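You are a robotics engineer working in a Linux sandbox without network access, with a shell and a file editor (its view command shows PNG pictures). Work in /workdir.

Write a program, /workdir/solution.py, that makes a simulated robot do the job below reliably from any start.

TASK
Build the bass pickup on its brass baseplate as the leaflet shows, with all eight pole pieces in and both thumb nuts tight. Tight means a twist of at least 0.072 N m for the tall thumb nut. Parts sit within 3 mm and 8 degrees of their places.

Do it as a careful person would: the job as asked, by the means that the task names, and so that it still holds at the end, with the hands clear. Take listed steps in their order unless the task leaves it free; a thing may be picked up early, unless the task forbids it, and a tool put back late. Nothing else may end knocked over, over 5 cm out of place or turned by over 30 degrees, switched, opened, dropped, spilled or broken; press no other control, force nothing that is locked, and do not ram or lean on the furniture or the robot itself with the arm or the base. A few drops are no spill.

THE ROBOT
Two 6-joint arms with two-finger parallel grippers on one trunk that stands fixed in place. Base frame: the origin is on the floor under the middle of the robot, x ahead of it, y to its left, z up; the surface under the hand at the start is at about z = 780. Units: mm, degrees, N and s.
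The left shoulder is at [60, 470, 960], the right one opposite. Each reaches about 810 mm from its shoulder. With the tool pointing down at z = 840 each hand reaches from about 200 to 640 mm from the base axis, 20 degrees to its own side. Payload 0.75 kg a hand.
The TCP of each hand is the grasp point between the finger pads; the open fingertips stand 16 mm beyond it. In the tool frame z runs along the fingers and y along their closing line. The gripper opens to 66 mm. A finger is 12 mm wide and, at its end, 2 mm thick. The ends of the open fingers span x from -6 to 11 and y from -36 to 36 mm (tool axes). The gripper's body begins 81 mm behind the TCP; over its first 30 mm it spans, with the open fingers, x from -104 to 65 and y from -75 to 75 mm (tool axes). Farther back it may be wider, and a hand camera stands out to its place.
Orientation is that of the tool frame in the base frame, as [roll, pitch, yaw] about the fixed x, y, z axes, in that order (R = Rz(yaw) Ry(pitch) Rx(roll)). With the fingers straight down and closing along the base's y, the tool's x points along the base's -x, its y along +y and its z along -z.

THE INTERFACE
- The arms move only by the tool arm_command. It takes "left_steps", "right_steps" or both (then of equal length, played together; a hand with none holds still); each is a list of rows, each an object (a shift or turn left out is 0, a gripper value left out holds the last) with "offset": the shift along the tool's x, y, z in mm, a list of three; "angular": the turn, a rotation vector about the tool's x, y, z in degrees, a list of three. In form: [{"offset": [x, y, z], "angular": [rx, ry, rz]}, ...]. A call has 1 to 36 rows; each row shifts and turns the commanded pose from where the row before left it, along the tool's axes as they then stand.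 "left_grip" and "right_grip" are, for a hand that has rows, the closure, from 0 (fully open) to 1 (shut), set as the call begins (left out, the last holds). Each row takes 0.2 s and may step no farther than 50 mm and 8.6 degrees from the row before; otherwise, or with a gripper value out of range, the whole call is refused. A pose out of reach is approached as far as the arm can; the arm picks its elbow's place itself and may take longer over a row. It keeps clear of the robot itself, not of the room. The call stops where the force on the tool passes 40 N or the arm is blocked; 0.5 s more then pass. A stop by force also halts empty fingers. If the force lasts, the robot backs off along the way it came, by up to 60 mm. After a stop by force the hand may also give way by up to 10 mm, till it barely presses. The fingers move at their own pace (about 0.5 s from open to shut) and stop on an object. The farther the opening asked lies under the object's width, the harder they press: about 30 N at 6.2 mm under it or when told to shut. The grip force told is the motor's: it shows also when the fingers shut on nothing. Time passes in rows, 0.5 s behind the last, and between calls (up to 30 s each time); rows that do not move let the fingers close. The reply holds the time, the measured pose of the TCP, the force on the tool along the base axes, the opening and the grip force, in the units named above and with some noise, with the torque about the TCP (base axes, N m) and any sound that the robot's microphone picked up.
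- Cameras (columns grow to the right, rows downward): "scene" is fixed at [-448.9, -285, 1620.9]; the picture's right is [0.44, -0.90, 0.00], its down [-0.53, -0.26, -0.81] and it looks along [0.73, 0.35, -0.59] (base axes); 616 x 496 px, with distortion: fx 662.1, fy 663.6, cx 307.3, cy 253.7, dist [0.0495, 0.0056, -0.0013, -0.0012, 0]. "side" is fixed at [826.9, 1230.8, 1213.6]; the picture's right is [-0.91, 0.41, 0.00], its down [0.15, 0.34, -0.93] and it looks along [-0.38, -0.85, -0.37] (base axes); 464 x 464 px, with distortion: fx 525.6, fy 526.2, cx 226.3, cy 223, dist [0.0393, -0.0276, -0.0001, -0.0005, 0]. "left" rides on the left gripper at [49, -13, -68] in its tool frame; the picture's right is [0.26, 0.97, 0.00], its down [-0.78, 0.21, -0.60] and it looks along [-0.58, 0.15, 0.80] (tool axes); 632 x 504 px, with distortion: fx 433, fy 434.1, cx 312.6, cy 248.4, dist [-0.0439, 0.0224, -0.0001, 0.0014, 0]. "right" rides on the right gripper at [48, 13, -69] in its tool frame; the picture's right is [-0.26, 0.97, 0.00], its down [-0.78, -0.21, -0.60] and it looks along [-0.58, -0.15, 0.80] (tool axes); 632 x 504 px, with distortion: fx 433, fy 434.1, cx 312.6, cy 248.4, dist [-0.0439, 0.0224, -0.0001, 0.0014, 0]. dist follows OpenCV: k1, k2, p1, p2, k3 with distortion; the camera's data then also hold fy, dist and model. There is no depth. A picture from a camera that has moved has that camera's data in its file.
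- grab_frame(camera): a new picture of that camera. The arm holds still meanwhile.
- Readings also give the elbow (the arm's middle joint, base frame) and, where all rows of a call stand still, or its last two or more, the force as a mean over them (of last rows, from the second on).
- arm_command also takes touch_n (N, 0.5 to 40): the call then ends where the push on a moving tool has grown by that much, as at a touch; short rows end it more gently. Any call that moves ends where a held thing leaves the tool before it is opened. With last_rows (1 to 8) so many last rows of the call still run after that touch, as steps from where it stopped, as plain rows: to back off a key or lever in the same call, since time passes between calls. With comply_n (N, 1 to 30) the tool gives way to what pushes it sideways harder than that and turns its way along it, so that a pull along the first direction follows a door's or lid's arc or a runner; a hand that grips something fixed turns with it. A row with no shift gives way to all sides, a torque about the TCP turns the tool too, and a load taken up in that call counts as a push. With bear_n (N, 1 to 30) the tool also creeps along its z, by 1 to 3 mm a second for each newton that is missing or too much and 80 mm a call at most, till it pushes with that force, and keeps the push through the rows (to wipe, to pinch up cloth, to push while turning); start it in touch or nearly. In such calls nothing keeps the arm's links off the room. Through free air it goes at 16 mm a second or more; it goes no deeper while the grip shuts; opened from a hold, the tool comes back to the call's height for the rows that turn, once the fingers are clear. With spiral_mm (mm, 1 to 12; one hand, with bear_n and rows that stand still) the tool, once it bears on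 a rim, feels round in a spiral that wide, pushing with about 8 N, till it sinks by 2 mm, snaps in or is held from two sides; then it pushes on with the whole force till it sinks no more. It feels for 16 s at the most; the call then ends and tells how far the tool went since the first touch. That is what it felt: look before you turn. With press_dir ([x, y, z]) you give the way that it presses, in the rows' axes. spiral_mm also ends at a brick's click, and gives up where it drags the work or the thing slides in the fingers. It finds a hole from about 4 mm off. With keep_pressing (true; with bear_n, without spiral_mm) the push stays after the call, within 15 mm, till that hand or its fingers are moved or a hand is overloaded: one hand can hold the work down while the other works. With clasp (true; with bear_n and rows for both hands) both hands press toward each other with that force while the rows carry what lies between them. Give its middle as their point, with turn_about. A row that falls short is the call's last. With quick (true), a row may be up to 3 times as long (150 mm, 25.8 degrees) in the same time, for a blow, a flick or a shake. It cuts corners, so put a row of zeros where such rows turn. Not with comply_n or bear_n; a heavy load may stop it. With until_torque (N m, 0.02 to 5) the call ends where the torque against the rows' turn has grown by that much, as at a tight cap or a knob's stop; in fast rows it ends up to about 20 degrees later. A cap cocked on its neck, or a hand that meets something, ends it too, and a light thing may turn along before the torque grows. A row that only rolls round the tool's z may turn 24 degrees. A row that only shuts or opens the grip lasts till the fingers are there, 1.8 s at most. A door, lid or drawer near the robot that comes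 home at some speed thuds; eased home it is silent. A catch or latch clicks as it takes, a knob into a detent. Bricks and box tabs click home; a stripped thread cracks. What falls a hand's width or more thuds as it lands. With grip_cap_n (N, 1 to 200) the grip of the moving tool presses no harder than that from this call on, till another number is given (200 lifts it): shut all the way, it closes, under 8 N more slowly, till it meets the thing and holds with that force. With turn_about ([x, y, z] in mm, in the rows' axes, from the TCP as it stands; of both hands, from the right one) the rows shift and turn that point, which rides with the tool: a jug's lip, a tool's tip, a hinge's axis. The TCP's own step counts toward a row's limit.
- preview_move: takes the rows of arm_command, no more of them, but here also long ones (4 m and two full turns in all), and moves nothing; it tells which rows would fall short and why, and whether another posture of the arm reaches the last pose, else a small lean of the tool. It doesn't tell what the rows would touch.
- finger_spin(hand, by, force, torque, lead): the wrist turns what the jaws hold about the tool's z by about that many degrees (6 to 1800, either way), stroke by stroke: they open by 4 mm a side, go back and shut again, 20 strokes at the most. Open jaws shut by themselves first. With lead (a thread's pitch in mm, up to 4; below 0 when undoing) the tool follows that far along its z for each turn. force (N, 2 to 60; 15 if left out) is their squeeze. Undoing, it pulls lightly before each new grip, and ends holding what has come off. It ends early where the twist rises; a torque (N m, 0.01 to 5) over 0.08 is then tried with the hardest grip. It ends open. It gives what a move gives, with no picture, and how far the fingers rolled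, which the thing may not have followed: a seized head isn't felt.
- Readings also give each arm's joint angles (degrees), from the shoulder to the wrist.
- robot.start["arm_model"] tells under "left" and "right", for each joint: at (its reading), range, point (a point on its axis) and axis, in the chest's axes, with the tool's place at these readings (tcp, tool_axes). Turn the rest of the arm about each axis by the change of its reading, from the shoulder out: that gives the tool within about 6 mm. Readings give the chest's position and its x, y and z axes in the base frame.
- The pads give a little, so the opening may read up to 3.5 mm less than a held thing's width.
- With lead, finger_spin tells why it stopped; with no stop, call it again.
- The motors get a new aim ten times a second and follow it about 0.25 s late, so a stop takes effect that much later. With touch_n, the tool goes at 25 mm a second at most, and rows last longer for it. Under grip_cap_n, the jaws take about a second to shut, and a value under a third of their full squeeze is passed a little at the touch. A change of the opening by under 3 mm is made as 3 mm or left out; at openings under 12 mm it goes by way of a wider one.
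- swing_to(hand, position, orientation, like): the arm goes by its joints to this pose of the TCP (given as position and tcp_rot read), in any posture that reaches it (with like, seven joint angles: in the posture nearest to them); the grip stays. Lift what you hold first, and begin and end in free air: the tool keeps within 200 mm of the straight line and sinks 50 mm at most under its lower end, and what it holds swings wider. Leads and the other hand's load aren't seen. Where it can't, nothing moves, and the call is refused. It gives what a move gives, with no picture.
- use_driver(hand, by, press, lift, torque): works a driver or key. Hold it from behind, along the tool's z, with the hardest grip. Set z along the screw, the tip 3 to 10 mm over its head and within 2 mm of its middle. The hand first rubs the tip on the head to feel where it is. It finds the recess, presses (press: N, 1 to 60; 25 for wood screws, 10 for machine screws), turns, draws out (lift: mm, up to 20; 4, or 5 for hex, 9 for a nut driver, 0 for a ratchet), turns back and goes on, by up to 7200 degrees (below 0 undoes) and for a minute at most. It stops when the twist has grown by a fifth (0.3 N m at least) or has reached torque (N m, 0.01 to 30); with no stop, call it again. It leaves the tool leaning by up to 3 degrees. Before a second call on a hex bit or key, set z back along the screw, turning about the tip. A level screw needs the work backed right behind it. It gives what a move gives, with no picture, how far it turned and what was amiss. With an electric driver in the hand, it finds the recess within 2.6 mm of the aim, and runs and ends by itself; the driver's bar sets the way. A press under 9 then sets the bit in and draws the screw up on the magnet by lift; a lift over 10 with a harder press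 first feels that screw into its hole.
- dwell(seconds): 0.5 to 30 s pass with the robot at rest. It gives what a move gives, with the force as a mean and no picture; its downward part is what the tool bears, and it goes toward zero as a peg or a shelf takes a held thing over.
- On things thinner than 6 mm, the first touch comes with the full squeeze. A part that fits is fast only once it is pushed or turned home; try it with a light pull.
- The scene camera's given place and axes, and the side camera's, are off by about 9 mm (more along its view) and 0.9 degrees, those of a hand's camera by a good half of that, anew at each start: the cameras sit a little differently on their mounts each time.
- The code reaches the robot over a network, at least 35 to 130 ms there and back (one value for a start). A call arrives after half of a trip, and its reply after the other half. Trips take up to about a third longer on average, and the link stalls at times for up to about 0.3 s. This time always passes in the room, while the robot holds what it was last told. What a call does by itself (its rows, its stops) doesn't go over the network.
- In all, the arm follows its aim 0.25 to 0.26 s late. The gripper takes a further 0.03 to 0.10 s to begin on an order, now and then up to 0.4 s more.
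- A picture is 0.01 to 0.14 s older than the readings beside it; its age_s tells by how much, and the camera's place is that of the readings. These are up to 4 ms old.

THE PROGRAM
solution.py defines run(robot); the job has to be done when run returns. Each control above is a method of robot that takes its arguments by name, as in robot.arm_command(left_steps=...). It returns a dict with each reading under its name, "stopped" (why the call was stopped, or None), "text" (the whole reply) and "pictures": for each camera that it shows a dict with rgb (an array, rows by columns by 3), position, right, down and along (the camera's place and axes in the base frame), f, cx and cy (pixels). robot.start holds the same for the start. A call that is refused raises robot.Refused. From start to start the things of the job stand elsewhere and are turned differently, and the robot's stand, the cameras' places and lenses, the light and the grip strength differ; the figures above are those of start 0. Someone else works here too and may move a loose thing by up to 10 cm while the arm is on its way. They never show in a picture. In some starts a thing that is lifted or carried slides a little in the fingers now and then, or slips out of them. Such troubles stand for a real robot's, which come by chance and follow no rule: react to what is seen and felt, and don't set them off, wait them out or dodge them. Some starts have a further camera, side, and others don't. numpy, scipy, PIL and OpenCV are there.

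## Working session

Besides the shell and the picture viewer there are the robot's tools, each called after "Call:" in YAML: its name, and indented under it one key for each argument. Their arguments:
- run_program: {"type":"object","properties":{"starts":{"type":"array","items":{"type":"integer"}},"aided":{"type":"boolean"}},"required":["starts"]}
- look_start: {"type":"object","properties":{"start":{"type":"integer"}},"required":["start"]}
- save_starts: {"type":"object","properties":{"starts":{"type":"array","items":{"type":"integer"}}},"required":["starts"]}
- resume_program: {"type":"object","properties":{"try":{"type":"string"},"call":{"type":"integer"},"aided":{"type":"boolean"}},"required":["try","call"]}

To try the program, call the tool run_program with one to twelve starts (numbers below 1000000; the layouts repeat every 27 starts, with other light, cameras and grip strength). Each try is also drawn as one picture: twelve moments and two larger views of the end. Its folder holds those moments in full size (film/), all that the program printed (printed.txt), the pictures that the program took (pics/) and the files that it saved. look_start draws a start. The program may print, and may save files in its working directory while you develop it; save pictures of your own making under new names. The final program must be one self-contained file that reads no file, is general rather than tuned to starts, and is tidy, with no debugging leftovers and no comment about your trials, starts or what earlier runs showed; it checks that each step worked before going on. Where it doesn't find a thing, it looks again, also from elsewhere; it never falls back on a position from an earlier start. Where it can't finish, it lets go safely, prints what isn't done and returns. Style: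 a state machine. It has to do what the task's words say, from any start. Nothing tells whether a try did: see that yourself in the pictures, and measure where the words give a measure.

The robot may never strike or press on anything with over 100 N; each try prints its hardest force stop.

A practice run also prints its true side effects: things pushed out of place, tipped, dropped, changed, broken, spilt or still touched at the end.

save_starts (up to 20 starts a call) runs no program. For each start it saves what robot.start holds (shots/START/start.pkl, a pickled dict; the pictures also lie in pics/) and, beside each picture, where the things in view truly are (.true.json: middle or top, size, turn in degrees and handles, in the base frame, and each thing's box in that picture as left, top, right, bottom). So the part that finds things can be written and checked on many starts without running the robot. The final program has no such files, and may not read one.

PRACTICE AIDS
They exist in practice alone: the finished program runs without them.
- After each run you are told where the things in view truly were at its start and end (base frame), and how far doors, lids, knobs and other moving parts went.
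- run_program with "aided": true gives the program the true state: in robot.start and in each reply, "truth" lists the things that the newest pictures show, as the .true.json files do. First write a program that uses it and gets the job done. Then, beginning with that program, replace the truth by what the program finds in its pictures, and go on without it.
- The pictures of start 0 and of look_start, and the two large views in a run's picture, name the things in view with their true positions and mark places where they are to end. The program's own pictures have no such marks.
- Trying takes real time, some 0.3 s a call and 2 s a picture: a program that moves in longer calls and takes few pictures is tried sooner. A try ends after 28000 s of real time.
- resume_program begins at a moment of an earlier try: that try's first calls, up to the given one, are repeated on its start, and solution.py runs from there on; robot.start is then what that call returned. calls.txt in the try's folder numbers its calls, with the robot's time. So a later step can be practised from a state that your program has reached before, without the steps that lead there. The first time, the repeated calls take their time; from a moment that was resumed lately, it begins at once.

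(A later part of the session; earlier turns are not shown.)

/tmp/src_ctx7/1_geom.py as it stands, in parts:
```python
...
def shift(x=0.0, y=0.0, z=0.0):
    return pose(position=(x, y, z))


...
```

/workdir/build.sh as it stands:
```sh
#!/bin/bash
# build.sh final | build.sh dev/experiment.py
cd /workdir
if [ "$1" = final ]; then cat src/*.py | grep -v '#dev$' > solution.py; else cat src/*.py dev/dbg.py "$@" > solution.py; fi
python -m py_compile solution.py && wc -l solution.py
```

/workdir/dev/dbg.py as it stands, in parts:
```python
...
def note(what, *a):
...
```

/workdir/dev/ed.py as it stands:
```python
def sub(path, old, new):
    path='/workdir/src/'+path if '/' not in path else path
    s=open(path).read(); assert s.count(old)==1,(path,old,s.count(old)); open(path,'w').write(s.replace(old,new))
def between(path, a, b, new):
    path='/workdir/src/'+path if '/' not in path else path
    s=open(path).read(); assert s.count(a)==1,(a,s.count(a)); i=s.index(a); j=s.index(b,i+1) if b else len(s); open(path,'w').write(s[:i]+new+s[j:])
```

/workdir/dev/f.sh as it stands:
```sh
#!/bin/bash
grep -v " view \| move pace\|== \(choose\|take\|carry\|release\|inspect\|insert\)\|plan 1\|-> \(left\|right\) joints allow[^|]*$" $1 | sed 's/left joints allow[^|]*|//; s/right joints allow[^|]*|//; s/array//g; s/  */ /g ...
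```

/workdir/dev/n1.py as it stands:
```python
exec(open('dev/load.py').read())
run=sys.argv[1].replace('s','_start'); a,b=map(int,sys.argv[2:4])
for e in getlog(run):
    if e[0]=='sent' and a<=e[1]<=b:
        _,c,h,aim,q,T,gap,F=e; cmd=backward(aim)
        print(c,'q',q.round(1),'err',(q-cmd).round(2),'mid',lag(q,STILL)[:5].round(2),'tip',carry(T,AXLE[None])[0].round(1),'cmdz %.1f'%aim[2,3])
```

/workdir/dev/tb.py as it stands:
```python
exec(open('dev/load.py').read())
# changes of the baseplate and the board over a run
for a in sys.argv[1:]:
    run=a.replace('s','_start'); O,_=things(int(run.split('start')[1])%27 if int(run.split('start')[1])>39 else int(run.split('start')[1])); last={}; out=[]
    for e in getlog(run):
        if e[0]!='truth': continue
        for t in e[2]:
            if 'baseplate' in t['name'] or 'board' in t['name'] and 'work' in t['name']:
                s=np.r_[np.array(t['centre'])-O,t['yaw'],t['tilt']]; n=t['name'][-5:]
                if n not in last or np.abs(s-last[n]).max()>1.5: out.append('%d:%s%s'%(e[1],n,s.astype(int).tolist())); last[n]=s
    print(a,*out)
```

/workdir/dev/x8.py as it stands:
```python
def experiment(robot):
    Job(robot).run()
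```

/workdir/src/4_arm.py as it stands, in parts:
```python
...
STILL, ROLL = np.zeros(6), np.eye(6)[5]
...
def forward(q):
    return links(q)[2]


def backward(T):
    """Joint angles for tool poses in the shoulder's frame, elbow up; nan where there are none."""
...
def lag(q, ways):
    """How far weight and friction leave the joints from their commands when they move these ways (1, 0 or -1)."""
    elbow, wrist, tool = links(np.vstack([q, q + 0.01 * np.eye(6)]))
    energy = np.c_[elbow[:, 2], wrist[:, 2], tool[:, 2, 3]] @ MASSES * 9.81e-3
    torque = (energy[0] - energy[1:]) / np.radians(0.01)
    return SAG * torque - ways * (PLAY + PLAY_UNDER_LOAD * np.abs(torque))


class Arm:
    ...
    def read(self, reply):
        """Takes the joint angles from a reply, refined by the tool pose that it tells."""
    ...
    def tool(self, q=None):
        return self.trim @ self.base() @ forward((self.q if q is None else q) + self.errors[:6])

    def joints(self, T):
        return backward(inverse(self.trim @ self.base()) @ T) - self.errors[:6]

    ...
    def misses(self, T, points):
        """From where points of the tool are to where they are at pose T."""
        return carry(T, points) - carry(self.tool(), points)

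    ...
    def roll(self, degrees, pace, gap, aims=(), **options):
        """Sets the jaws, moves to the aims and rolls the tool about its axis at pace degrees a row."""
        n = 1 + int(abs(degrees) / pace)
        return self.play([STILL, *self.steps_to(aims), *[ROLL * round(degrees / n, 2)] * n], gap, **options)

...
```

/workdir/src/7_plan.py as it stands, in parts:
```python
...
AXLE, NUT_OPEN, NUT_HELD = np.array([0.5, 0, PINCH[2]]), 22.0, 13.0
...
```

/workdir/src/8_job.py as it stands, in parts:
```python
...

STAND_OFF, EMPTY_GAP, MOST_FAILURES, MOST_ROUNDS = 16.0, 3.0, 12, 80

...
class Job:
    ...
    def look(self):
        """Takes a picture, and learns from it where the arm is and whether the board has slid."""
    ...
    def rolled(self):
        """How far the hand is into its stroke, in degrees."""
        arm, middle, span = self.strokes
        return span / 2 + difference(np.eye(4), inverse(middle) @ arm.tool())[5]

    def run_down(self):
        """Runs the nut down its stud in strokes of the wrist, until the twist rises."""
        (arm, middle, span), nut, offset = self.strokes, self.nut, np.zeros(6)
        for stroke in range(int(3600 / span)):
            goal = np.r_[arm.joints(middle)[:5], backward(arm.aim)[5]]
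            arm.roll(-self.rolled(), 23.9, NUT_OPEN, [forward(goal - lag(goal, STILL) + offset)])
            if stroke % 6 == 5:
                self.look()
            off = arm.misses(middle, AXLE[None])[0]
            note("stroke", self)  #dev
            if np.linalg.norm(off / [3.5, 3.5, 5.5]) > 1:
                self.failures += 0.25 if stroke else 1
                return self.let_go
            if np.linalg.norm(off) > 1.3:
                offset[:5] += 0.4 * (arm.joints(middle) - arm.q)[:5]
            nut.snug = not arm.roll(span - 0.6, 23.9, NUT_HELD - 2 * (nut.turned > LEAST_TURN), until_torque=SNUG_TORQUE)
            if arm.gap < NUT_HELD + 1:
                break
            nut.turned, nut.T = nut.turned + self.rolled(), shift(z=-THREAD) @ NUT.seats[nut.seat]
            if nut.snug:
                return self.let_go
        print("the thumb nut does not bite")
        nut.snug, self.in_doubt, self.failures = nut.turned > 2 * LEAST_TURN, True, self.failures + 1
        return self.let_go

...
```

Call:
run_program:
  starts: [10,7,3,22]
  aided: true

```text
start 10: the program ran to its end; ended at 1440 s after 1049 calls; force stops 0; side effects: none; picture: runs/021_start10/film.png
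truly, at the start (base frame, mm): bar magnet middle [380.0, 265.0, 801.0], turned -90.0 degrees; pickup coil middle [554.0, 218.0, 798.0], turned -84.0 degrees; bar magnet middle [425.0, 265.0, 801.0], turned -90.0 degrees; pickup coil middle [375.0, 127.0, 798.0], turned 2.0 degrees; pole piece middle [575.0, -73.0, 790.0], turned -104.0 degrees; pole piece middle [582.0, 100.0, 790.0], turned 148.0 degrees; pole piece middle [442.0, -14.0, 802.0], turned 156.0 degrees; pole piece middle [581.0, -182.0, 790.0], turned -60.0 degrees; pole piece middle [562.0, 49.0, 802.0], turned -137.0 degrees; pole piece middle [336.0, -87.0, 790.0], turned -151.0 degrees; pole piece middle [470.0, 201.0, 802.0], turned 174.0 degrees; pole piece middle [343.0, -129.0, 790.0], turned 150.0 degrees; pickup cover middle [515.0, -186.0, 804.0], turned 80.0 degrees; tall thumb nut middle [489.0, 341.0, 800.0], turned -17.0 degrees; tall thumb nut middle [356.0, 55.0, 800.0], turned -31.0 degrees; pickup baseplate middle [480.0, 80.0, 800.0], turned -90.0 degrees
truly, at the end (base frame, mm): bar magnet middle [469.0, 79.0, 798.0], turned -91.0 degrees; pickup coil middle [492.0, 80.0, 808.0], turned -90.0 degrees; bar magnet middle [492.0, 80.0, 798.0], turned -90.0 degrees; pickup coil middle [469.0, 80.0, 808.0], turned -90.0 degrees; pole piece middle [492.0, 71.0, 812.0], turned -105.0 degrees; pole piece middle [469.0, 89.0, 812.0], turned 172.0 degrees; pole piece middle [492.0, 89.0, 812.0], turned 165.0 degrees; pole piece middle [469.0, 71.0, 812.0], turned 14.0 degrees; pole piece middle [492.0, 52.0, 812.0], turned -135.0 degrees; pole piece middle [492.0, 108.0, 812.0], turned -135.0 degrees; pole piece middle [469.0, 108.0, 812.0], turned 141.0 degrees; pole piece middle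 [468.0, 52.0, 812.0], turned 134.0 degrees; pickup cover middle [480.0, 80.0, 807.0], turned 90.0 degrees; tall thumb nut middle [481.0, 16.0, 810.0], turned -79.0 degrees; tall thumb nut middle [481.0, 144.0, 810.0], turned 62.0 degrees; pickup leaflet middle [463.0, 606.0, 913.0], turned -93.0 degrees
[864] the thumb nut does not bite
[1049] The pickup is built and both thumb nuts are tight.
calls 1049 t 1440 cpu 160 wall 2714

start 7: the program ran to its end; ended at 1130 s after 751 calls; force stops 0; side effects: none; picture: runs/021_start7/film.png
truly, at the start (base frame, mm): bar magnet middle [280.0, 315.0, 801.0], turned -90.0 degrees; pickup coil middle [465.0, 102.0, 798.0], turned -88.0 degrees; bar magnet middle [325.0, 315.0, 801.0], turned -90.0 degrees; pickup coil middle [287.0, 394.0, 798.0], turned -4.0 degrees; pole piece middle [331.0, 235.0, 802.0], turned -54.0 degrees; pole piece middle [239.0, -139.0, 790.0], turned 82.0 degrees; pole piece middle [480.0, -43.0, 790.0], turned -180.0 degrees; pole piece middle [235.0, 198.0, 790.0], turned 78.0 degrees; pole piece middle [468.0, 175.0, 802.0], turned 31.0 degrees; pole piece middle [258.0, 165.0, 802.0], turned 148.0 degrees; pole piece middle [467.0, 213.0, 802.0], turned 165.0 degrees; pole piece middle [281.0, 218.0, 802.0], turned -31.0 degrees; pickup cover middle [469.0, -130.0, 798.0], turned 40.0 degrees; tall thumb nut middle [308.0, 120.0, 800.0], turned 65.0 degrees; tall thumb nut middle [262.0, 52.0, 800.0], turned 4.0 degrees; pickup baseplate middle [380.0, 130.0, 800.0], turned -90.0 degrees
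truly, at the end (base frame, mm): bar magnet middle [370.0, 129.0, 798.0], turned -90.0 degrees; pickup coil middle [369.0, 130.0, 808.0], turned -90.0 degrees; bar magnet middle [392.0, 130.0, 798.0], turned -90.0 degrees; pickup coil middle [392.0, 130.0, 808.0], turned -91.0 degrees; pole piece middle [369.0, 102.0, 812.0], turned -66.0 degrees; pole piece middle [369.0, 159.0, 812.0], turned 104.0 degrees; pole piece middle [392.0, 121.0, 812.0], turned 120.0 degrees; pole piece middle [392.0, 102.0, 812.0], turned 56.0 degrees; pole piece middle [369.0, 140.0, 812.0], turned 15.0 degrees; pole piece middle [369.0, 121.0, 812.0], turned 159.0 degrees; pole piece middle [392.0, 159.0, 812.0], turned 155.0 degrees; pole piece middle [392.0, 140.0, 812.0], turned -45.0 degrees; pickup cover middle [380.0, 131.0, 807.0], turned 90.0 degrees; tall thumb nut middle [381.0, 194.0, 810.0], turned -95.0 degrees; tall thumb nut middle [380.0, 66.0, 810.0], turned -141.0 degrees; pickup leaflet middle [359.0, 654.0, 913.0], turned -89.0 degrees
[751] The pickup is built and both thumb nuts are tight.
calls 751 t 1130 cpu 195 wall 2321

start 3: the program ran to its end; ended at 1538 s after 1072 calls; force stops 0; side effects: none; picture: runs/021_start3/film.png
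truly, at the start (base frame, mm): bar magnet middle [330.0, 115.0, 801.0], turned -90.0 degrees; pickup coil middle [430.0, 115.0, 798.0], turned -90.0 degrees; bar magnet middle [375.0, 115.0, 801.0], turned -90.0 degrees; pickup coil middle [501.0, 164.0, 798.0], turned 106.0 degrees; pole piece middle [531.0, -123.0, 785.0], turned -87.0 degrees; pole piece middle [347.0, -99.0, 802.0], turned 53.0 degrees; pole piece middle [287.0, -322.0, 790.0], turned 95.0 degrees; pole piece middle [289.0, -232.0, 790.0], turned -59.0 degrees; pole piece middle [371.0, 26.0, 802.0], turned -2.0 degrees; pole piece middle [542.0, 60.0, 785.0], turned 88.0 degrees; pole piece middle [332.0, 44.0, 802.0], turned -176.0 degrees; pole piece middle [422.0, -302.0, 802.0], turned 29.0 degrees; pickup cover middle [470.0, -255.0, 804.0], turned -90.0 degrees; tall thumb nut middle [534.0, -182.0, 788.0], turned -85.0 degrees; tall thumb nut middle [322.0, -15.0, 801.0], turned 90.0 degrees; pickup work board middle [410.0, -70.0, 789.0], turned -90.0 degrees
truly, at the end (base frame, mm): bar magnet middle [442.0, -71.0, 798.0], turned -91.0 degrees; pickup coil middle [419.0, -71.0, 808.0], turned 89.0 degrees; bar magnet middle [419.0, -70.0, 798.0], turned -91.0 degrees; pickup coil middle [442.0, -71.0, 808.0], turned -91.0 degrees; pole piece middle [442.0, -61.0, 812.0], turned 129.0 degrees; pole piece middle [442.0, -42.0, 812.0], turned 62.0 degrees; pole piece middle [419.0, -80.0, 812.0], turned 133.0 degrees; pole piece middle [441.0, -99.0, 812.0], turned 19.0 degrees; pole piece middle [419.0, -61.0, 812.0], turned -1.0 degrees; pole piece middle [418.0, -99.0, 812.0], turned -97.0 degrees; pole piece middle [419.0, -42.0, 812.0], turned -165.0 degrees; pole piece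 middle [441.0, -80.0, 812.0], turned 45.0 degrees; pickup cover middle [430.0, -70.0, 807.0], turned -91.0 degrees; tall thumb nut middle [431.0, -7.0, 810.0], turned -130.0 degrees; tall thumb nut middle [429.0, -135.0, 810.0], turned -109.0 degrees; pickup leaflet middle [407.0, 474.0, 913.0], turned -95.0 degrees
truly, parts that move: guitar blend knob turns from 0 (shut) to 300 (open) degrees: 300 at the start, 300 to 300 on the way, 300 at the end
[1072] The pickup is built and both thumb nuts are tight.
calls 1072 t 1538 cpu 191 wall 3058

start 22: the program ran to its end; ended at 1422 s after 970 calls; force stops 1, the hardest at 40 N; side effects: none; picture: runs/021_start22/film.png
truly, at the start (base frame, mm): bar magnet middle [380.0, 165.0, 801.0], turned -90.0 degrees; pickup coil middle [480.0, 165.0, 798.0], turned -90.0 degrees; bar magnet middle [425.0, 165.0, 801.0], turned -90.0 degrees; pickup coil middle [558.0, 235.0, 798.0], turned -4.0 degrees; pole piece middle [340.0, -112.0, 790.0], turned 64.0 degrees; pole piece middle [415.0, 9.0, 802.0], turned 156.0 degrees; pole piece middle [369.0, 50.0, 802.0], turned -88.0 degrees; pole piece middle [365.0, -154.0, 802.0], turned -169.0 degrees; pole piece middle [508.0, 96.0, 802.0], turned -149.0 degrees; pole piece middle [414.0, -88.0, 802.0], turned 165.0 degrees; pole piece middle [568.0, -195.0, 802.0], turned 13.0 degrees; pole piece middle [439.0, -304.0, 790.0], turned 170.0 degrees; pickup cover middle [520.0, -205.0, 804.0], turned -90.0 degrees; tall thumb nut middle [470.0, 77.0, 800.0], turned -131.0 degrees; tall thumb nut middle [473.0, 230.0, 800.0], turned -99.0 degrees; pickup work board middle [460.0, -20.0, 789.0], turned -90.0 degrees
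truly, at the end (base frame, mm): bar magnet middle [468.0, -20.0, 798.0], turned 89.0 degrees; pickup coil middle [468.0, -21.0, 808.0], turned -91.0 degrees; bar magnet middle [491.0, -20.0, 798.0], turned 89.0 degrees; pickup coil middle [491.0, -21.0, 808.0], turned -91.0 degrees; pole piece middle [490.0, -12.0, 812.0], turned 76.0 degrees; pole piece middle [468.0, -11.0, 812.0], turned 155.0 degrees; pole piece middle [468.0, 8.0, 812.0], turned -75.0 degrees; pole piece middle [467.0, -49.0, 812.0], turned -167.0 degrees; pole piece middle [491.0, 8.0, 812.0], turned -165.0 degrees; pole piece middle [467.0, -30.0, 812.0], turned -169.0 degrees; pole piece middle [490.0, -49.0, 812.0], turned 23.0 degrees; pole piece middle [490.0, -31.0, 812.0], turned 171.0 degrees; pickup cover middle [479.0, -21.0, 807.0], turned -90.0 degrees; tall thumb nut middle [480.0, 44.0, 810.0], turned 126.0 degrees; tall thumb nut middle [479.0, -84.0, 810.0], turned 124.0 degrees; pickup leaflet middle [438.0, 502.0, 913.0], turned -93.0 degrees
[143] setback in insert: the left arm was stopped: stopped in row 1 (left hand): the force on the tool passed its limit at 40 N (the readings are from after the stop); the commanded pose is now the measured one
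[970] The pickup is built and both thumb nuts are tight.
calls 970 t 1422 cpu 152 wall 2712
```

```bash
cd /workdir; export OPENBLAS_NUM_THREADS=1; python dev/tb.py 021s10 021s7 021s3 021s22; for r in runs/021_*; do echo "## $r"; grep -h "strokes \(left\|right\)\|tight \(True\|False\)\|PRINT\|out of reach" $r/log.txt | cut -c1-130; done
```

```text
021s10 7:board[-20, 0, 789, -90, 0] 9:plate[0, 0, 800, -90, 0]
021s7 7:plate[0, 0, 800, -90, 0] 17:board[-20, 0, 789, -90, 0]
021s3 7:plate[0, 0, 800, -90, 0] 17:board[-20, 0, 789, -90, 0]
021s22 11:board[-20, 0, 789, -90, 0] 15:plate[0, 0, 800, -90, 0]
## runs/021_start10
[553] 755s strokes left 48.0 lean 7 [ -1.55 -67.17 815.69]
[580] 789s strokes left 48.0 lean 7 [ -0.66 -67.06 815.72]
[597] 810s strokes left 48.0 lean 7 [ -0.66 -67.06 815.72]
[629] 849s strokes left 48.0 lean 7 [ -0.66 -67.06 815.72]
[652] 877s strokes left 48.0 lean 7 [ -0.66 -67.06 815.72]
[671] 898s strokes left 48.0 lean 7 [ -0.66 -67.06 815.72]
[692] 921s strokes left 48.0 lean 7 [ -0.66 -67.06 815.72]
[720] 958s strokes left 48.0 lean 7 [ -0.66 -67.06 815.72]
[763] 1015s strokes left 48.0 lean 7 [ -0.66 -67.06 815.72]
[784] 1038s strokes left 48.0 lean 7 [ -0.66 -67.06 815.72]
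[825] 1094s strokes left 48.0 lean 7 [ -0.66 -67.06 815.72]
[840] 1110s strokes left 48.0 lean 7 [ -0.66 -67.06 815.72]
[864] 1139s PRINT the thumb nut does not bite
[877] 1171s strokes left 48.0 lean 7 [ -0.   -66.52 815.72]
[928] 1242s strokes left 96.0 lean 0 [ -0.05  67.03 815.5 ]
[992] 1354s strokes left 36.0 lean 0 [ -0.    63.25 810.5 ]
[1012] 1380s tight True 2314 0.217
[1014] 1383s strokes left 36.0 lean 6 [ -0.   -64.74 813.06]
[1037] 1408s tight True 2351 0.182
[1049] 1440s PRINT The pickup is built and both thumb nuts are tight.
## runs/021_start22
[143] 254s PRINT setback in insert: the left arm was stopped: stopped in row 1 (left hand): the force on the tool passed its limit
[604] 864s strokes left 60.0 lean 3 [ -0.03  66.3  815.38]
[698] 1026s strokes left 72.0 lean 3 [  0.    67.19 815.38]
[723] 1058s strokes left 72.0 lean 3 [  0.    67.19 815.38]
[744] 1082s strokes left 72.0 lean 3 [  0.    67.19 815.38]
[767] 1109s strokes left 72.0 lean 3 [  0.    67.19 815.38]
[839] 1194s strokes right 120.0 lean 0 [  0.55 -67.97 815.5 ]
[861] 1225s strokes right 120.0 lean 0 [  0.55 -67.97 815.5 ]
[922] 1332s strokes right 48.0 lean 0 [  0.09 -63.15 810.5 ]
[938] 1352s tight True 2222 0.183
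[940] 1356s strokes left 42.0 lean 3 [  0.04  64.8  812.97]
[957] 1383s tight True 2257 0.217
[970] 1422s PRINT The pickup is built and both thumb nuts are tight.
## runs/021_start3
[580] 851s strokes right 108.0 lean 0 [ -0.1  -66.95 815.5 ]
[692] 1035s strokes right 60.0 lean 1 [ -1.25  67.13 815.54]
[710] 1056s strokes right 60.0 lean 1 [ -1.25  67.13 815.54]
[731] 1079s strokes right 60.0 lean 1 [ -1.25  67.13 815.54]
[746] 1098s strokes right 60.0 lean 1 [ -0.66  67.1  815.54]
[767] 1124s strokes right 60.0 lean 1 [ -0.66  67.1  815.54]
[780] 1139s strokes right 60.0 lean 1 [ -0.66  67.1  815.54]
[805] 1170s strokes right 60.0 lean 1 [ -0.66  67.1  815.54]
[818] 1184s strokes right 60.0 lean 1 [ -0.66  67.1  815.54]
[841] 1211s strokes right 60.0 lean 1 [ -0.66  67.1  815.54]
[905] 1310s strokes right 60.0 lean 1 [ -0.66  67.1  815.54]
[932] 1345s strokes right 60.0 lean 1 [ -0.66  67.1  815.54]
[951] 1368s strokes right 60.0 lean 1 [ -0.66  67.1  815.54]
[975] 1400s strokes right 60.0 lean 1 [ -0.66  67.1  815.54]
[995] 1425s strokes right 36.0 lean 0 [ -0.    64.75 810.5 ]
[1036] 1470s tight True 2255 0.186
[1038] 1474s strokes right 48.0 lean 0 [  0.   -64.86 810.5 ]
[1060] 1502s tight True 2245 0.194
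[1072] 1538s PRINT The pickup is built and both thumb nuts are tight.
## runs/021_start7
[497] 729s strokes left 66.0 lean 0 [ -1.23 -67.17 815.5 ]
[650] 946s strokes left 120.0 lean 0 [ -0.14  68.11 815.5 ]
[703] 1052s strokes left 48.0 lean 0 [  0.    63.14 810.5 ]
[719] 1072s tight True 2209 0.240
[721] 1075s strokes left 36.0 lean 0 [ -0.   -64.75 813.  ]
[739] 1094s tight True 2148 0.210
[751] 1130s PRINT The pickup is built and both thumb nuts are tight.
```

```bash
cd /workdir && dev/f.sh runs/021_start22/log.txt 220 | awk -F'[][]' '$2>=112 && $2<=165'; export OPENBLAS_NUM_THREADS=1; python dev/n1.py 021s22 126 146 | cut -c1-170
```

```text
[112] 209s route 0.2 0.0 21 21
[114] 213s route 0.2 0.0 21 21
[116] 218s cant 0.86 0.75 0.63 2
[116] 218s seated magnet 1 [-0.16 -0.27 0.57 0. 0.08 -0.22] 0.86/271 first 0.86 truth (([ -4., -10., 798.]), 90.0, 0)
[116] 218s == approach coil [ 0.11 185.16 799.08] left seat 0 lean 24 open 22.0/34.0 cpu 57
[116] 218s route 0.2 2.0 21 21
[118] 223s seen coil [ 0.11 185.16 799.08] [-0.02 -0.12 -0.06] 0 deg 0.86/236
[122] 227s home [ 0.54 -0.78 -0.35] [-0.17 0.16 -0.16] lead [-0. 0. 0.] off 1.01
[126] 230s take [ 0.34 0.32 -0.27 -0.04 0.21 -0.28] F[ 11.7 -11.8 -3.4] gap 33.7 g 0.1
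[129] 233s held coil [ 0.01 0.14 0. -0.28 -0.45 0.45] 0.76/185 F[ 3.9 -3.9 -4.2] gap 21.1 g 26.8
[129] 233s put seat 0 [-11.5 0. 802. ] up [0. 0. 1.] lean 24 open 34.1 drop 0.0
[129] 233s route 0.2 4.0 21 21
[131] 241s held coil [-0.08 -0.03 0.14 0.33 -0.04 -0.1 ] 0.75/185 F[ 2.5 -1.2 3.5] gap 21.1 g 26.7
[135] 246s home [ 1.63 -0.95 0.67] [-0.44 -0.33 0.05] lead [0.19 0.19 0. ] off 1.92
[139] 250s home [-0.56 0.1 -1.25] [-0.07 -0.15 -0.25] lead [0.19 0.19 0. ] off 0.74
[140] 251s down 7.2 [-0.53 0.27 -7.23 0.14 -0.06 -0.12] F[ 1.7 -1.4 3.8] gap 21.1 g 26.6
[141] 252s down 0.8 [ 0.48 -0.49 -0.77 0.22 -0.13 -0.22] F[ 5.6 -6.2 3.8] gap 21.1 g 26.7
[142] 253s down 0.7 [ 0.35 -0.43 -0.73 0.29 -0.12 -0.2 ] F[-0.3 0.6 4.9] gap 21.1 g 26.9
[143] 254s  {} -> stops so far: 1, the hardest at 40 N | stopped in row 1 (left hand): the force on the tool passed its limit at 40 N (the readings are from after the stop); 
[143] 254s PRINT setback in insert: the left arm was stopped: stopped in row 1 (left hand): the force on the tool passed its limit at 40 N (the readings are from after the stop); 
[143] 254s == recover
[145] 256s held coil slid [-3.18 -0.2 -4.31 0.86 5.3 0.54] 0.77/194 F[ 4.7 -4.5 -4.8] gap 20.8 g 27.1
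[145] 256s put seat None [-55. 100. 792.] up [0. 0. 1.] lean 29 open 33.8 drop 0.0
[146] 259s route 0.2 2.0 21 20
[148] 264s held coil [ 0.12 0.07 -0.08 -0.03 -0.01 0.05] 0.75/193 F[-3.3 5.8 1.7] gap 20.8 g 27.7
[148] 264s == set_down
[152] 270s home [ 1.36 -2.37 0.56] [-0.6 -0.5 0.05] lead [-0.22 -0.09 0. ] off 2.73
[153] 270s down 1.0 [ 1.53 -2.72 -0.97 -0.77 -0.52 -0.04] F[-7.7 11.8 1.6] gap 20.8 g 27.0
[154] 271s down 0.1 [ 0.59 -1.6 -0.06 -0.39 -0.24 -0.16] F[-2.5 3.1 3.6] gap 20.8 g 27.2
[157] 275s seen coil [-55. 100. 798.5] [0.34 2.08 0.18] 1 deg 0.85/272
[157] 275s == audit
[157] 275s route 0.2 2.0 18 21
[159] 286s route 0.2 11.0 21 21
[160] 292s route 0.2 0.0 21 21
[162] 299s cant 0.93 0.74 0.61 2
[162] 299s seated magnet 1 [-0.12 0.47 0.36 -0.25 0.02 0.57] 0.93/219 first 0.93 truth (([ -4., -10., 798.]), 90.0, 0)
[162] 299s cant 0.85 0.63 0.68 2
[162] 299s seated magnet 0 [-0.64 0.63 0.58 -0.11 -0.01 1.08] 0.85/306 first 0.85 truth (([ -4., -10., 798.]), 90.0, 0)
[162] 299s == approach coil [-54.66 102.08 798.68] right seat 0 lean 24 open 22.0/34.0 cpu 67
[162] 299s route 0.2 0.0 21 21
[164] 302s seen coil [-54.66 102.08 798.68] [ 0.48 -0.22 -0.08] 0 deg 1.00/208
126 q [ -43.4   56.6   48.4   18.8   91.9 -135.7] err [-0.14  2.32 -0.47 -0.23  0.51  0.2 ] mid [ 0.    1.43  0.35 -0.23 -0.16] tip [ -0.3 187.5 802.2] cmdz -124.0
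127 q [ -43.4   56.6   48.4   18.9   91.8 -135.7] err [-0.12  2.32 -0.49 -0.13  0.47  0.22] mid [ 0.    1.43  0.35 -0.23 -0.16] tip [  0.3 187.8 802.3] cmdz -124.0
128 q [ -43.4   53.5   45.5   18.9   97.4 -133.9] err [ 0.01  2.27  0.83 -0.52 -0.41 -0.17] mid [ 0.    1.42  0.35 -0.23 -0.16] tip [ -0.  187.4 847.8] cmdz -72.0
130 q [-45.4  54.7  40.7 -16.7  67.9  48.6] err [ 0.15  0.55 -0.14  0.24  0.37 -0.32] mid [0.   1.5  0.4  0.2  0.16] tip [ -9.8  -5.5 861.4] cmdz -81.0
132 q [-45.4  55.7  45.  -16.8  63.3  50.1] err [-0.09  0.37  0.34  0.39  0.17  0.06] mid [0.   1.5  0.39 0.19 0.15] tip [-12.4  -2.3 827.6] cmdz -113.9
133 q [-45.4  56.   45.1 -16.9  63.2  50.2] err [-0.08  0.44  0.35  0.36  0.24  0.1 ] mid [0.   1.5  0.39 0.19 0.14] tip [-12.6  -2.1 824.6] cmdz -116.1
134 q [-45.4  56.3  45.1 -16.9  63.2  50.2] err [-0.06  0.62  0.36  0.36  0.4   0.  ] mid [0.   1.5  0.39 0.19 0.14] tip [-13.1  -1.5 820.6] cmdz -117.9
135 q [-45.4  56.3  45.1 -16.9  63.2  50.2] err [-0.11  0.57  0.36  0.38  0.43 -0.05] mid [0.   1.5  0.39 0.19 0.14] tip [-13.2  -1.5 820.5] cmdz -118.4
136 q [-45.7  56.3  44.  -16.8  63.8  49.3] err [-0.23  0.87 -0.38  0.48  0.49 -0.58] mid [0.   1.5  0.39 0.19 0.15] tip [-13.3  -4.9 826.9] cmdz -113.1
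137 q [-45.5  56.3  44.4 -16.9  63.5  49.6] err [-0.25  0.89 -0.25  0.47  0.43 -0.56] mid [0.   1.5  0.39 0.19 0.14] tip [-12.7  -3.2 824.6] cmdz -114.5
138 q [-45.4  56.3  44.5 -16.9  63.4  49.7] err [-0.21  0.76 -0.2   0.5   0.44 -0.62] mid [0.   1.5  0.39 0.19 0.14] tip [-11.5  -2.5 824.3] cmdz -115.9
139 q [-45.3  56.4  44.6 -17.   63.1  50. ] err [-0.16  0.7  -0.3   0.46  0.49 -0.44] mid [0.   1.5  0.39 0.19 0.14] tip [-11.   -2.5 822.5] cmdz -118.9
140 q [-45.3  56.5  45.2 -17.3  62.3  50.5] err [-0.13  0.53 -0.39  0.33  0.6  -0.25] mid [0.   1.5  0.39 0.19 0.15] tip [-11.   -2.6 819. ] cmdz -125.0
141 q [-45.3  56.5  46.5 -17.6  61.1  50.9] err [-0.12  0.47  0.24  0.13  0.04 -0.1 ] mid [0.   1.5  0.39 0.19 0.14] tip [-12.   -1.9 812.5] cmdz -129.0
142 q [-45.3  56.5  46.5 -17.7  61.   51. ] err [-0.1   0.28  0.28  0.09  0.14 -0.08] mid [0.   1.5  0.39 0.19 0.14] tip [-11.9  -1.9 812.5] cmdz -130.8
144 q [-45.2  52.1  42.7 -16.8  66.8  48.7] err [-0.02  0.73  1.22 -0.13 -0.73  0.23] mid [0.   1.48 0.4  0.2  0.17] tip [ -8.6  -4.4 879.5] cmdz -53.9
```

```bash
cd /workdir && export OPENBLAS_NUM_THREADS=1; python dev/n1.py 021s3 699 731 | cut -c1-150; echo; python dev/n1.py 021s10 845 866 | cut -c1-150; dev/f.sh runs/021_start10/log.txt 150 | awk -F'[][]' '$2>=845 && $2<=877' | grep -v "route\|until"
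```

```text
699 q [ 51.9  58.9  35.3   0.2  84.  133.1] err [ 0.41  1.5  -0.17 -0.08  0.13  0.09] mid [ 0.    1.5   0.38 -0.    0.02] tip [ -2.9  63.4 827.1] cmdz
700 q [ 51.8  56.8  37.2   0.5  83.2 133.5] err [ 0.07  0.02  1.76 -0.11 -0.75  0.21] mid [ 0.    1.49  0.38 -0.01  0.03] tip [ -3.   63.5 838.8] cmdz
701 q [ 51.8  57.2  37.    0.5  82.8 133.5] err [ 0.09  0.02  1.35 -0.11 -0.48  0.24] mid [ 0.    1.49  0.38 -0.01  0.03] tip [ -2.2  64.5 835.5] cmdz
702 q [ 51.7  57.4  37.3   0.5  82.1 133.4] err [ 0.05 -0.11  1.47 -0.15 -0.67  0.22] mid [ 0.    1.49  0.38 -0.01  0.03] tip [ -0.5  64.3 832.3] cmdz
703 q [ 51.7  57.6  37.4   0.5  81.8 133.4] err [ 0.03  0.16  0.98 -0.11 -0.41  0.2 ] mid [ 0.    1.49  0.38 -0.01  0.03] tip [ -0.3  64.4 829.1] cmdz
704 q [ 51.7  58.   37.6   0.5  81.2 133.4] err [ 0.02  0.54  0.22 -0.14 -0.1   0.21] mid [ 0.    1.49  0.38 -0.01  0.03] tip [  0.2  64.8 824.5] cmdz
705 q [ 51.7  58.1  38.5   0.5  80.4 133.4] err [ 0.03  0.6   0.33 -0.11 -0.06  0.22] mid [ 0.    1.49  0.38 -0.01  0.03] tip [ -0.7  64.  818.7] cmdz
706 q [ 51.7  58.1  38.5   0.5  80.3 133.4] err [ 0.03  0.53  0.28 -0.14  0.02  0.22] mid [ 0.    1.49  0.38 -0.01  0.03] tip [ -0.5  64.1 818.4] cmdz
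707 q [ 51.7  58.2  39.    0.5  79.7 133.4] err [ 0.02  0.5   0.38 -0.11 -0.1   0.21] mid [ 0.    1.49  0.38 -0.01  0.03] tip [ -0.5  64.1 815.2] cmdz
708 q [ 51.7  58.1  37.7   0.3  81.1 103.2] err [-0.03  0.69  0.5  -0.09  0.18  0.29] mid [ 0.    1.49  0.38 -0.    0.03] tip [  0.3  64.3 823.2] cmdz
709 q [ 51.7  58.1  37.7   0.3  81.1 103.1] err [-0.03  0.69  0.5  -0.08  0.17  0.24] mid [ 0.    1.49  0.38 -0.    0.03] tip [  0.2  64.3 823.2] cmdz
710 q [ 51.5  56.9  30.5   0.4  89.2 103. ] err [-0.17  2.81 -0.62  0.08  0.75 -0.1 ] mid [ 0.    1.49  0.38 -0.01  0.03] tip [  1.3  63.5 872.5] cmdz
711 q [ 51.7  57.9  32.3   0.4  87.8 132.8] err [-0.19  0.91  0.44  0.02 -0.09 -0.55] mid [ 0.    1.49  0.38 -0.01  0.02] tip [ -2.1  62.4 853.5] cmdz
713 q [ 51.7  58.1  35.9   0.5  83.7 133.1] err [-0.06  0.66  0.32 -0.1   0.02 -0.09] mid [ 0.    1.49  0.38 -0.01  0.02] tip [ -1.2  62.7 833.2] cmdz
714 q [ 51.7  58.1  35.9   0.5  83.7 133.1] err [-0.06  0.66  0.3  -0.1   0.02 -0.08] mid [ 0.    1.49  0.38 -0.01  0.02] tip [ -1.2  62.8 833.2] cmdz
715 q [ 51.7  58.2  35.8   0.5  83.5 133.1] err [-0.05  0.55  0.21 -0.13  0.07 -0.08] mid [ 0.    1.49  0.38 -0.01  0.02] tip [ -0.7  63.3 832.5] cmdz
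716 q [ 51.7  58.2  36.6   0.5  82.7 133.1] err [-0.05  0.32  0.94 -0.1  -0.39 -0.07] mid [ 0.    1.49  0.38 -0.01  0.02] tip [ -1.  63. 828.] cmdz -1
717 q [ 52.1  57.3  36.6   0.3  83.3 133.6] err [ 0.18 -0.02  1.26 -0.02 -0.5   0.27] mid [ 0.    1.49  0.38 -0.    0.03] tip [ -3.8  65.2 837.9] cmdz
718 q [ 51.9  58.2  36.3   0.3  83.3 133.4] err [ 0.15  0.52  0.87 -0.04 -0.09  0.24] mid [ 0.    1.49  0.38 -0.    0.02] tip [ -2.3  63.2 830.2] cmdz
719 q [ 51.9  58.2  36.2   0.3  83.3 133.4] err [ 0.16  0.55  0.79 -0.02 -0.1   0.27] mid [ 0.    1.49  0.38 -0.    0.02] tip [ -2.1  63.5 830.4] cmdz
720 q [ 51.7  58.3  36.1   0.3  83.3 133.2] err [ 0.04  0.51  0.71 -0.03  0.06  0.1 ] mid [ 0.    1.49  0.38 -0.    0.02] tip [ -0.4  62.2 829.5] cmdz
721 q [ 52.1  58.3  35.1   0.6  84.4 133.6] err [ 0.3   0.53  0.51 -0.11  0.17  0.45] mid [ 0.    1.49  0.38 -0.01  0.02] tip [ -4.8  65.9 835.5] cmdz
722 q [ 51.8  58.8  34.6   0.6  84.3 133.4] err [ 0.33  0.84 -0.02 -0.13  0.28  0.52] mid [ 0.    1.5   0.38 -0.01  0.02] tip [ -1.8  65.1 833.1] cmdz
723 q [ 51.8  58.9  34.4   0.6  84.3 133.3] err [ 0.35  1.04 -0.57 -0.15  0.64  0.53] mid [ 0.    1.5   0.38 -0.01  0.02] tip [ -0.9  64.8 832.2] cmdz
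724 q [ 51.6  59.   35.    0.6  83.6 133.1] err [ 0.25  1.16 -0.62 -0.17  0.49  0.42] mid [ 0.    1.5   0.38 -0.01  0.02] tip [  0.6  63.9 828.4] cmdz
725 q [ 51.6  59.1  36.2   0.6  82.6 133.1] err [ 0.25  1.26 -0.26 -0.14  0.27  0.42] mid [ 0.    1.5   0.38 -0.01  0.02] tip [ -0.3  63.  821.3] cmdz
726 q [ 51.6  59.1  36.5   0.6  82.3 133.1] err [ 0.25  1.15  0.12 -0.14  0.12  0.42] mid [ 0.    1.5   0.38 -0.01  0.02] tip [ -0.7  62.5 819.3] cmdz
727 q [ 51.6  59.1  36.6   0.6  82.2 133.1] err [ 0.24  0.86  0.21 -0.14  0.29  0.36] mid [ 0.    1.5   0.38 -0.01  0.02] tip [ -0.6  62.4 819.2] cmdz
728 q [ 51.6  59.5  36.5   0.6  82.  133. ] err [ 0.22  0.81  0.1  -0.14  0.51  0.36] mid [ 0.    1.5   0.38 -0.01  0.02] tip [ -0.2  62.5 815.9] cmdz
729 q [ 52.1  59.5  37.6   0.6  80.7 103.1] err [ 0.36  2.11  0.29  0.09 -0.04  0.48] mid [ 0.    1.5   0.38 -0.01  0.02] tip [ -4.6  65.7 809.6] cmdz
730 q [ 52.1  59.5  37.6   0.6  80.7 103.1] err [ 0.35  2.1   0.29  0.09 -0.04  0.48] mid [ 0.    1.5   0.38 -0.01  0.02] tip [ -4.5  65.7 809.8] cmdz
731 q [ 52.1  58.   31.6   0.5  88.1 103.1] err [ 0.02  2.55  0.32 -0.08  0.18 -0.02] mid [ 0.    1.49  0.38 -0.01  0.02] tip [ -4.4  65.6 856.9] cmdz

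845 q [ -47.1   59.2   34.5   -0.5   78.5 -123.7] err [-0.24  0.74  0.55  0.2  -0.16 -0.1 ] mid [0.   1.51 0.39 0.01 0.08] tip [ -2.6 -61.6 829.2] cmd
846 q [ -47.1   59.2   34.5   -0.5   78.5 -123.7] err [-0.26  0.74  0.52  0.2  -0.13 -0.13] mid [0.   1.51 0.39 0.01 0.08] tip [ -2.6 -61.6 829.1] cmd
847 q [ -47.1   58.5   34.4   -0.7   79.1 -123.7] err [-0.14  0.25  0.47  0.04  0.15  0.04] mid [0.   1.51 0.39 0.01 0.08] tip [ -3.  -61.9 837.4] cmd
848 q [ -47.1   59.1   34.5   -0.7   79.  -123.7] err [-0.14  0.52  0.46  0.04  0.47  0.05] mid [0.   1.51 0.39 0.01 0.07] tip [ -3.8 -61.  830.7] cmd
849 q [ -47.1   59.2   34.5   -0.7   78.9 -123.7] err [-0.17  0.6   0.51  0.04  0.35  0.02] mid [0.   1.51 0.39 0.01 0.07] tip [ -3.7 -61.1 829.6] cmd
850 q [ -47.1   59.2   34.4   -0.7   78.9 -123.7] err [-0.23  0.56  0.44  0.05  0.44 -0.05] mid [0.   1.51 0.39 0.01 0.07] tip [ -3.6 -61.1 829.6] cmd
851 q [ -47.1   58.1   35.7   -0.5   78.1 -123.8] err [-0.05 -0.45  2.34 -0.13 -1.    0.1 ] mid [0.   1.5  0.39 0.01 0.08] tip [ -2.9 -60.9 834.4] cmd
852 q [ -47.1   58.2   35.7   -0.5   78.1 -123.8] err [-0.05 -0.5   2.32 -0.13 -0.91  0.1 ] mid [0.   1.51 0.39 0.01 0.08] tip [ -2.9 -60.9 834.1] cmd
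853 q [ -47.1   58.5   35.8   -0.5   77.9 -123.8] err [-0.05 -0.49  2.43 -0.1  -0.79  0.11] mid [0.   1.51 0.39 0.01 0.08] tip [ -3.2 -60.5 830.2] cmd
854 q [ -47.1   58.9   35.6   -0.6   77.9 -123.7] err [-0.02 -0.26  2.25 -0.18 -0.62  0.19] mid [0.   1.51 0.39 0.01 0.08] tip [ -3.3 -60.4 827.3] cmd
855 q [ -47.1   59.4   35.2   -0.6   77.9 -123.7] err [-0.01 -0.09  1.79 -0.17 -0.3   0.19] mid [0.   1.51 0.39 0.01 0.07] tip [ -2.7 -60.8 824.4] cmd
856 q [ -47.1   59.8   34.9   -0.6   77.7 -123.7] err [-0.01 -0.1   1.53 -0.17 -0.05  0.18] mid [0.   1.51 0.39 0.01 0.08] tip [ -2.1 -61.4 821.4] cmd
857 q [ -47.1   60.2   34.8   -0.6   76.9 -123.7] err [-0.01 -0.12  1.48 -0.18 -0.46  0.16] mid [0.   1.52 0.39 0.01 0.08] tip [ -0.6 -63.1 817.5] cmd
858 q [ -47.    60.5   34.9   -0.6   76.8 -123.7] err [ 0.02 -0.11  1.6  -0.18 -0.38  0.18] mid [0.   1.52 0.39 0.01 0.08] tip [ -0.7 -62.5 814.6] cmd
859 q [ -47.1   60.5   34.4   -0.6   77.  -147.9] err [0.02 1.35 0.49 0.01 0.2  0.02] mid [0.   1.52 0.39 0.01 0.08] tip [  0.1 -63.6 816.7] cmdz -110
860 q [ -47.1   60.5   34.5   -0.7   76.6 -101. ] err [ 0.02  1.34  0.62 -0.07 -0.18 -0.48] mid [0.   1.52 0.39 0.01 0.08] tip [  0.1 -64.3 816.2] cmd
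861 q [ -47.1   60.6   33.7   -0.6   77.3 -146.8] err [ 0.    1.41 -0.23 -0.03  0.49  0.44] mid [0.   1.52 0.39 0.01 0.08] tip [  1. -65. 820.] cmdz -
862 q [ -47.1   60.3   34.3   -0.8   77.  -100.7] err [-0.    1.11  0.38 -0.19  0.18 -0.85] mid [0.   1.52 0.39 0.01 0.08] tip [ -0.3 -65.  820. ] cmd
863 q [ -47.1   60.3   34.5   -0.6   76.7 -146.7] err [-0.04  1.05  0.36 -0.01  0.08  0.18] mid [0.   1.52 0.39 0.01 0.08] tip [  0.4 -64.9 819. ] cmd
865 q [ -48.1   60.2   34.4   -1.1   76.5 -129.6] err [ 0.14  0.01 -0.29  0.2   0.01 -0.01] mid [0.   1.52 0.39 0.01 0.09] tip [ -7.9 -73.8 820.2] cmd
866 q [ -47.    55.1   32.4   -0.5   81.5 -129.9] err [ 1.    1.1   0.07  0.59 -0.1  -0.29] mid [0.   1.49 0.39 0.01 0.11] tip [  1.1 -63.9 884.4] cmd
[846] 1117s home [ 1.46 -1.23 0.29] [-0.36 -0.24 0.12] lead [ 0.13 0.18 -0.01] off 1.93
[850] 1122s home [ 2.45 -1.66 -0.14] [-0.43 -0.56 0.07] lead [ 0.13 0.18 -0.01] off 2.92
[854] 1126s home [ 2.18 -2.4 2.09] [-0.41 -0.35 0.06] lead [ 0.13 0.18 -0.01] off 3.47
[858] 1129s == run_down
[859] 1131s stroke -0 total 2225 [ 0.14 -0.43 -1.21] F[ 6.3 -6.8 -0.6] gap 21.8 g 0.1
[861] 1134s stroke 1 total 2272 [-0.8 0.99 -4.47] F[0.4 0.8 0.4] gap 21.8 g 0.0
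[863] 1137s stroke 1 total 2319 [-0.21 0.87 -3.44] F[-8.4 9.8 -0.9] gap 21.6 g 0.1
[864] 1139s PRINT the thumb nut does not bite
[864] 1139s == let_go
[866] 1142s == audit
[877] 1171s seated thumb nut 0 [ 0.67 0.53 1.53 -0.06 -0.08 0. ] 0.94/186 first 0.94 truth (([ 36., -53., 810.]), -69.0, 0)
[877] 1171s == align
[877] 1171s strokes left 48.0 lean 7 [ -0. -66.52 815.72]
```

```bash
cd /workdir && export OPENBLAS_NUM_THREADS=1; cat > /tmp/e5.py <<'E'
exec(open('dev/ed.py').read())
between('8_job.py','    def run_down(self):','            nut.snug = not arm.roll','''    def run_down(self):
        """Runs the nut down its stud in strokes of the wrist, until the twist rises. The other joints keep their station."""
        (arm, middle, span), nut = self.strokes, self.nut
        station = arm.joints(shift(z=arm.misses(middle, AXLE[None])[0, 2]) @ arm.tool())
        command = station - lag(station, STILL)
        for stroke in range(int(3600 / span)):
            arm.roll(-self.rolled(), 23.9, NUT_OPEN, [forward(np.r_[command[:5], backward(arm.aim)[5]])])
            if stroke % 6 == 5:
                self.look()
            off = arm.misses(middle, AXLE[None])[0]
            note("stroke", self)  #dev
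            if np.linalg.norm(off / [3.5, 3.5, 5.5]) > 1:
                self.failures += 0.5 * (stroke < 2)
                return self.let_go
            if np.linalg.norm(off) > 1.3:
                command += 0.4 * (station - arm.q)
''')
sub('8_job.py','16.0, 3.0, 12, 80','16.0, 3.0, 12, 120')
E
python /tmp/e5.py; ./build.sh dev/x8.py; sed -n '/def run_down/,/def tighten/p' src/8_job.py
```

```text
2251 solution.py
    def run_down(self):
        """Runs the nut down its stud in strokes of the wrist, until the twist rises. The other joints keep their station."""
        (arm, middle, span), nut = self.strokes, self.nut
        station = arm.joints(shift(z=arm.misses(middle, AXLE[None])[0, 2]) @ arm.tool())
        command = station - lag(station, STILL)
        for stroke in range(int(3600 / span)):
            arm.roll(-self.rolled(), 23.9, NUT_OPEN, [forward(np.r_[command[:5], backward(arm.aim)[5]])])
            if stroke % 6 == 5:
                self.look()
            off = arm.misses(middle, AXLE[None])[0]
            note("stroke", self)  #dev
            if np.linalg.norm(off / [3.5, 3.5, 5.5]) > 1:
                self.failures += 0.5 * (stroke < 2)
                return self.let_go
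            if np.linalg.norm(off) > 1.3:
                command += 0.4 * (station - arm.q)
            nut.snug = not arm.roll(span - 0.6, 23.9, NUT_HELD - 2 * (nut.turned > LEAST_TURN), until_torque=SNUG_TORQUE)
            if arm.gap < NUT_HELD + 1:
                break
            nut.turned, nut.T = nut.turned + self.rolled(), shift(z=-THREAD) @ NUT.seats[nut.seat]
            if nut.snug:
                return self.let_go
        print("the thumb nut does not bite")
        nut.snug, self.in_doubt, self.failures = nut.turned > 2 * LEAST_TURN, True, self.failures + 1
        return self.let_go

    def tighten(self):
```

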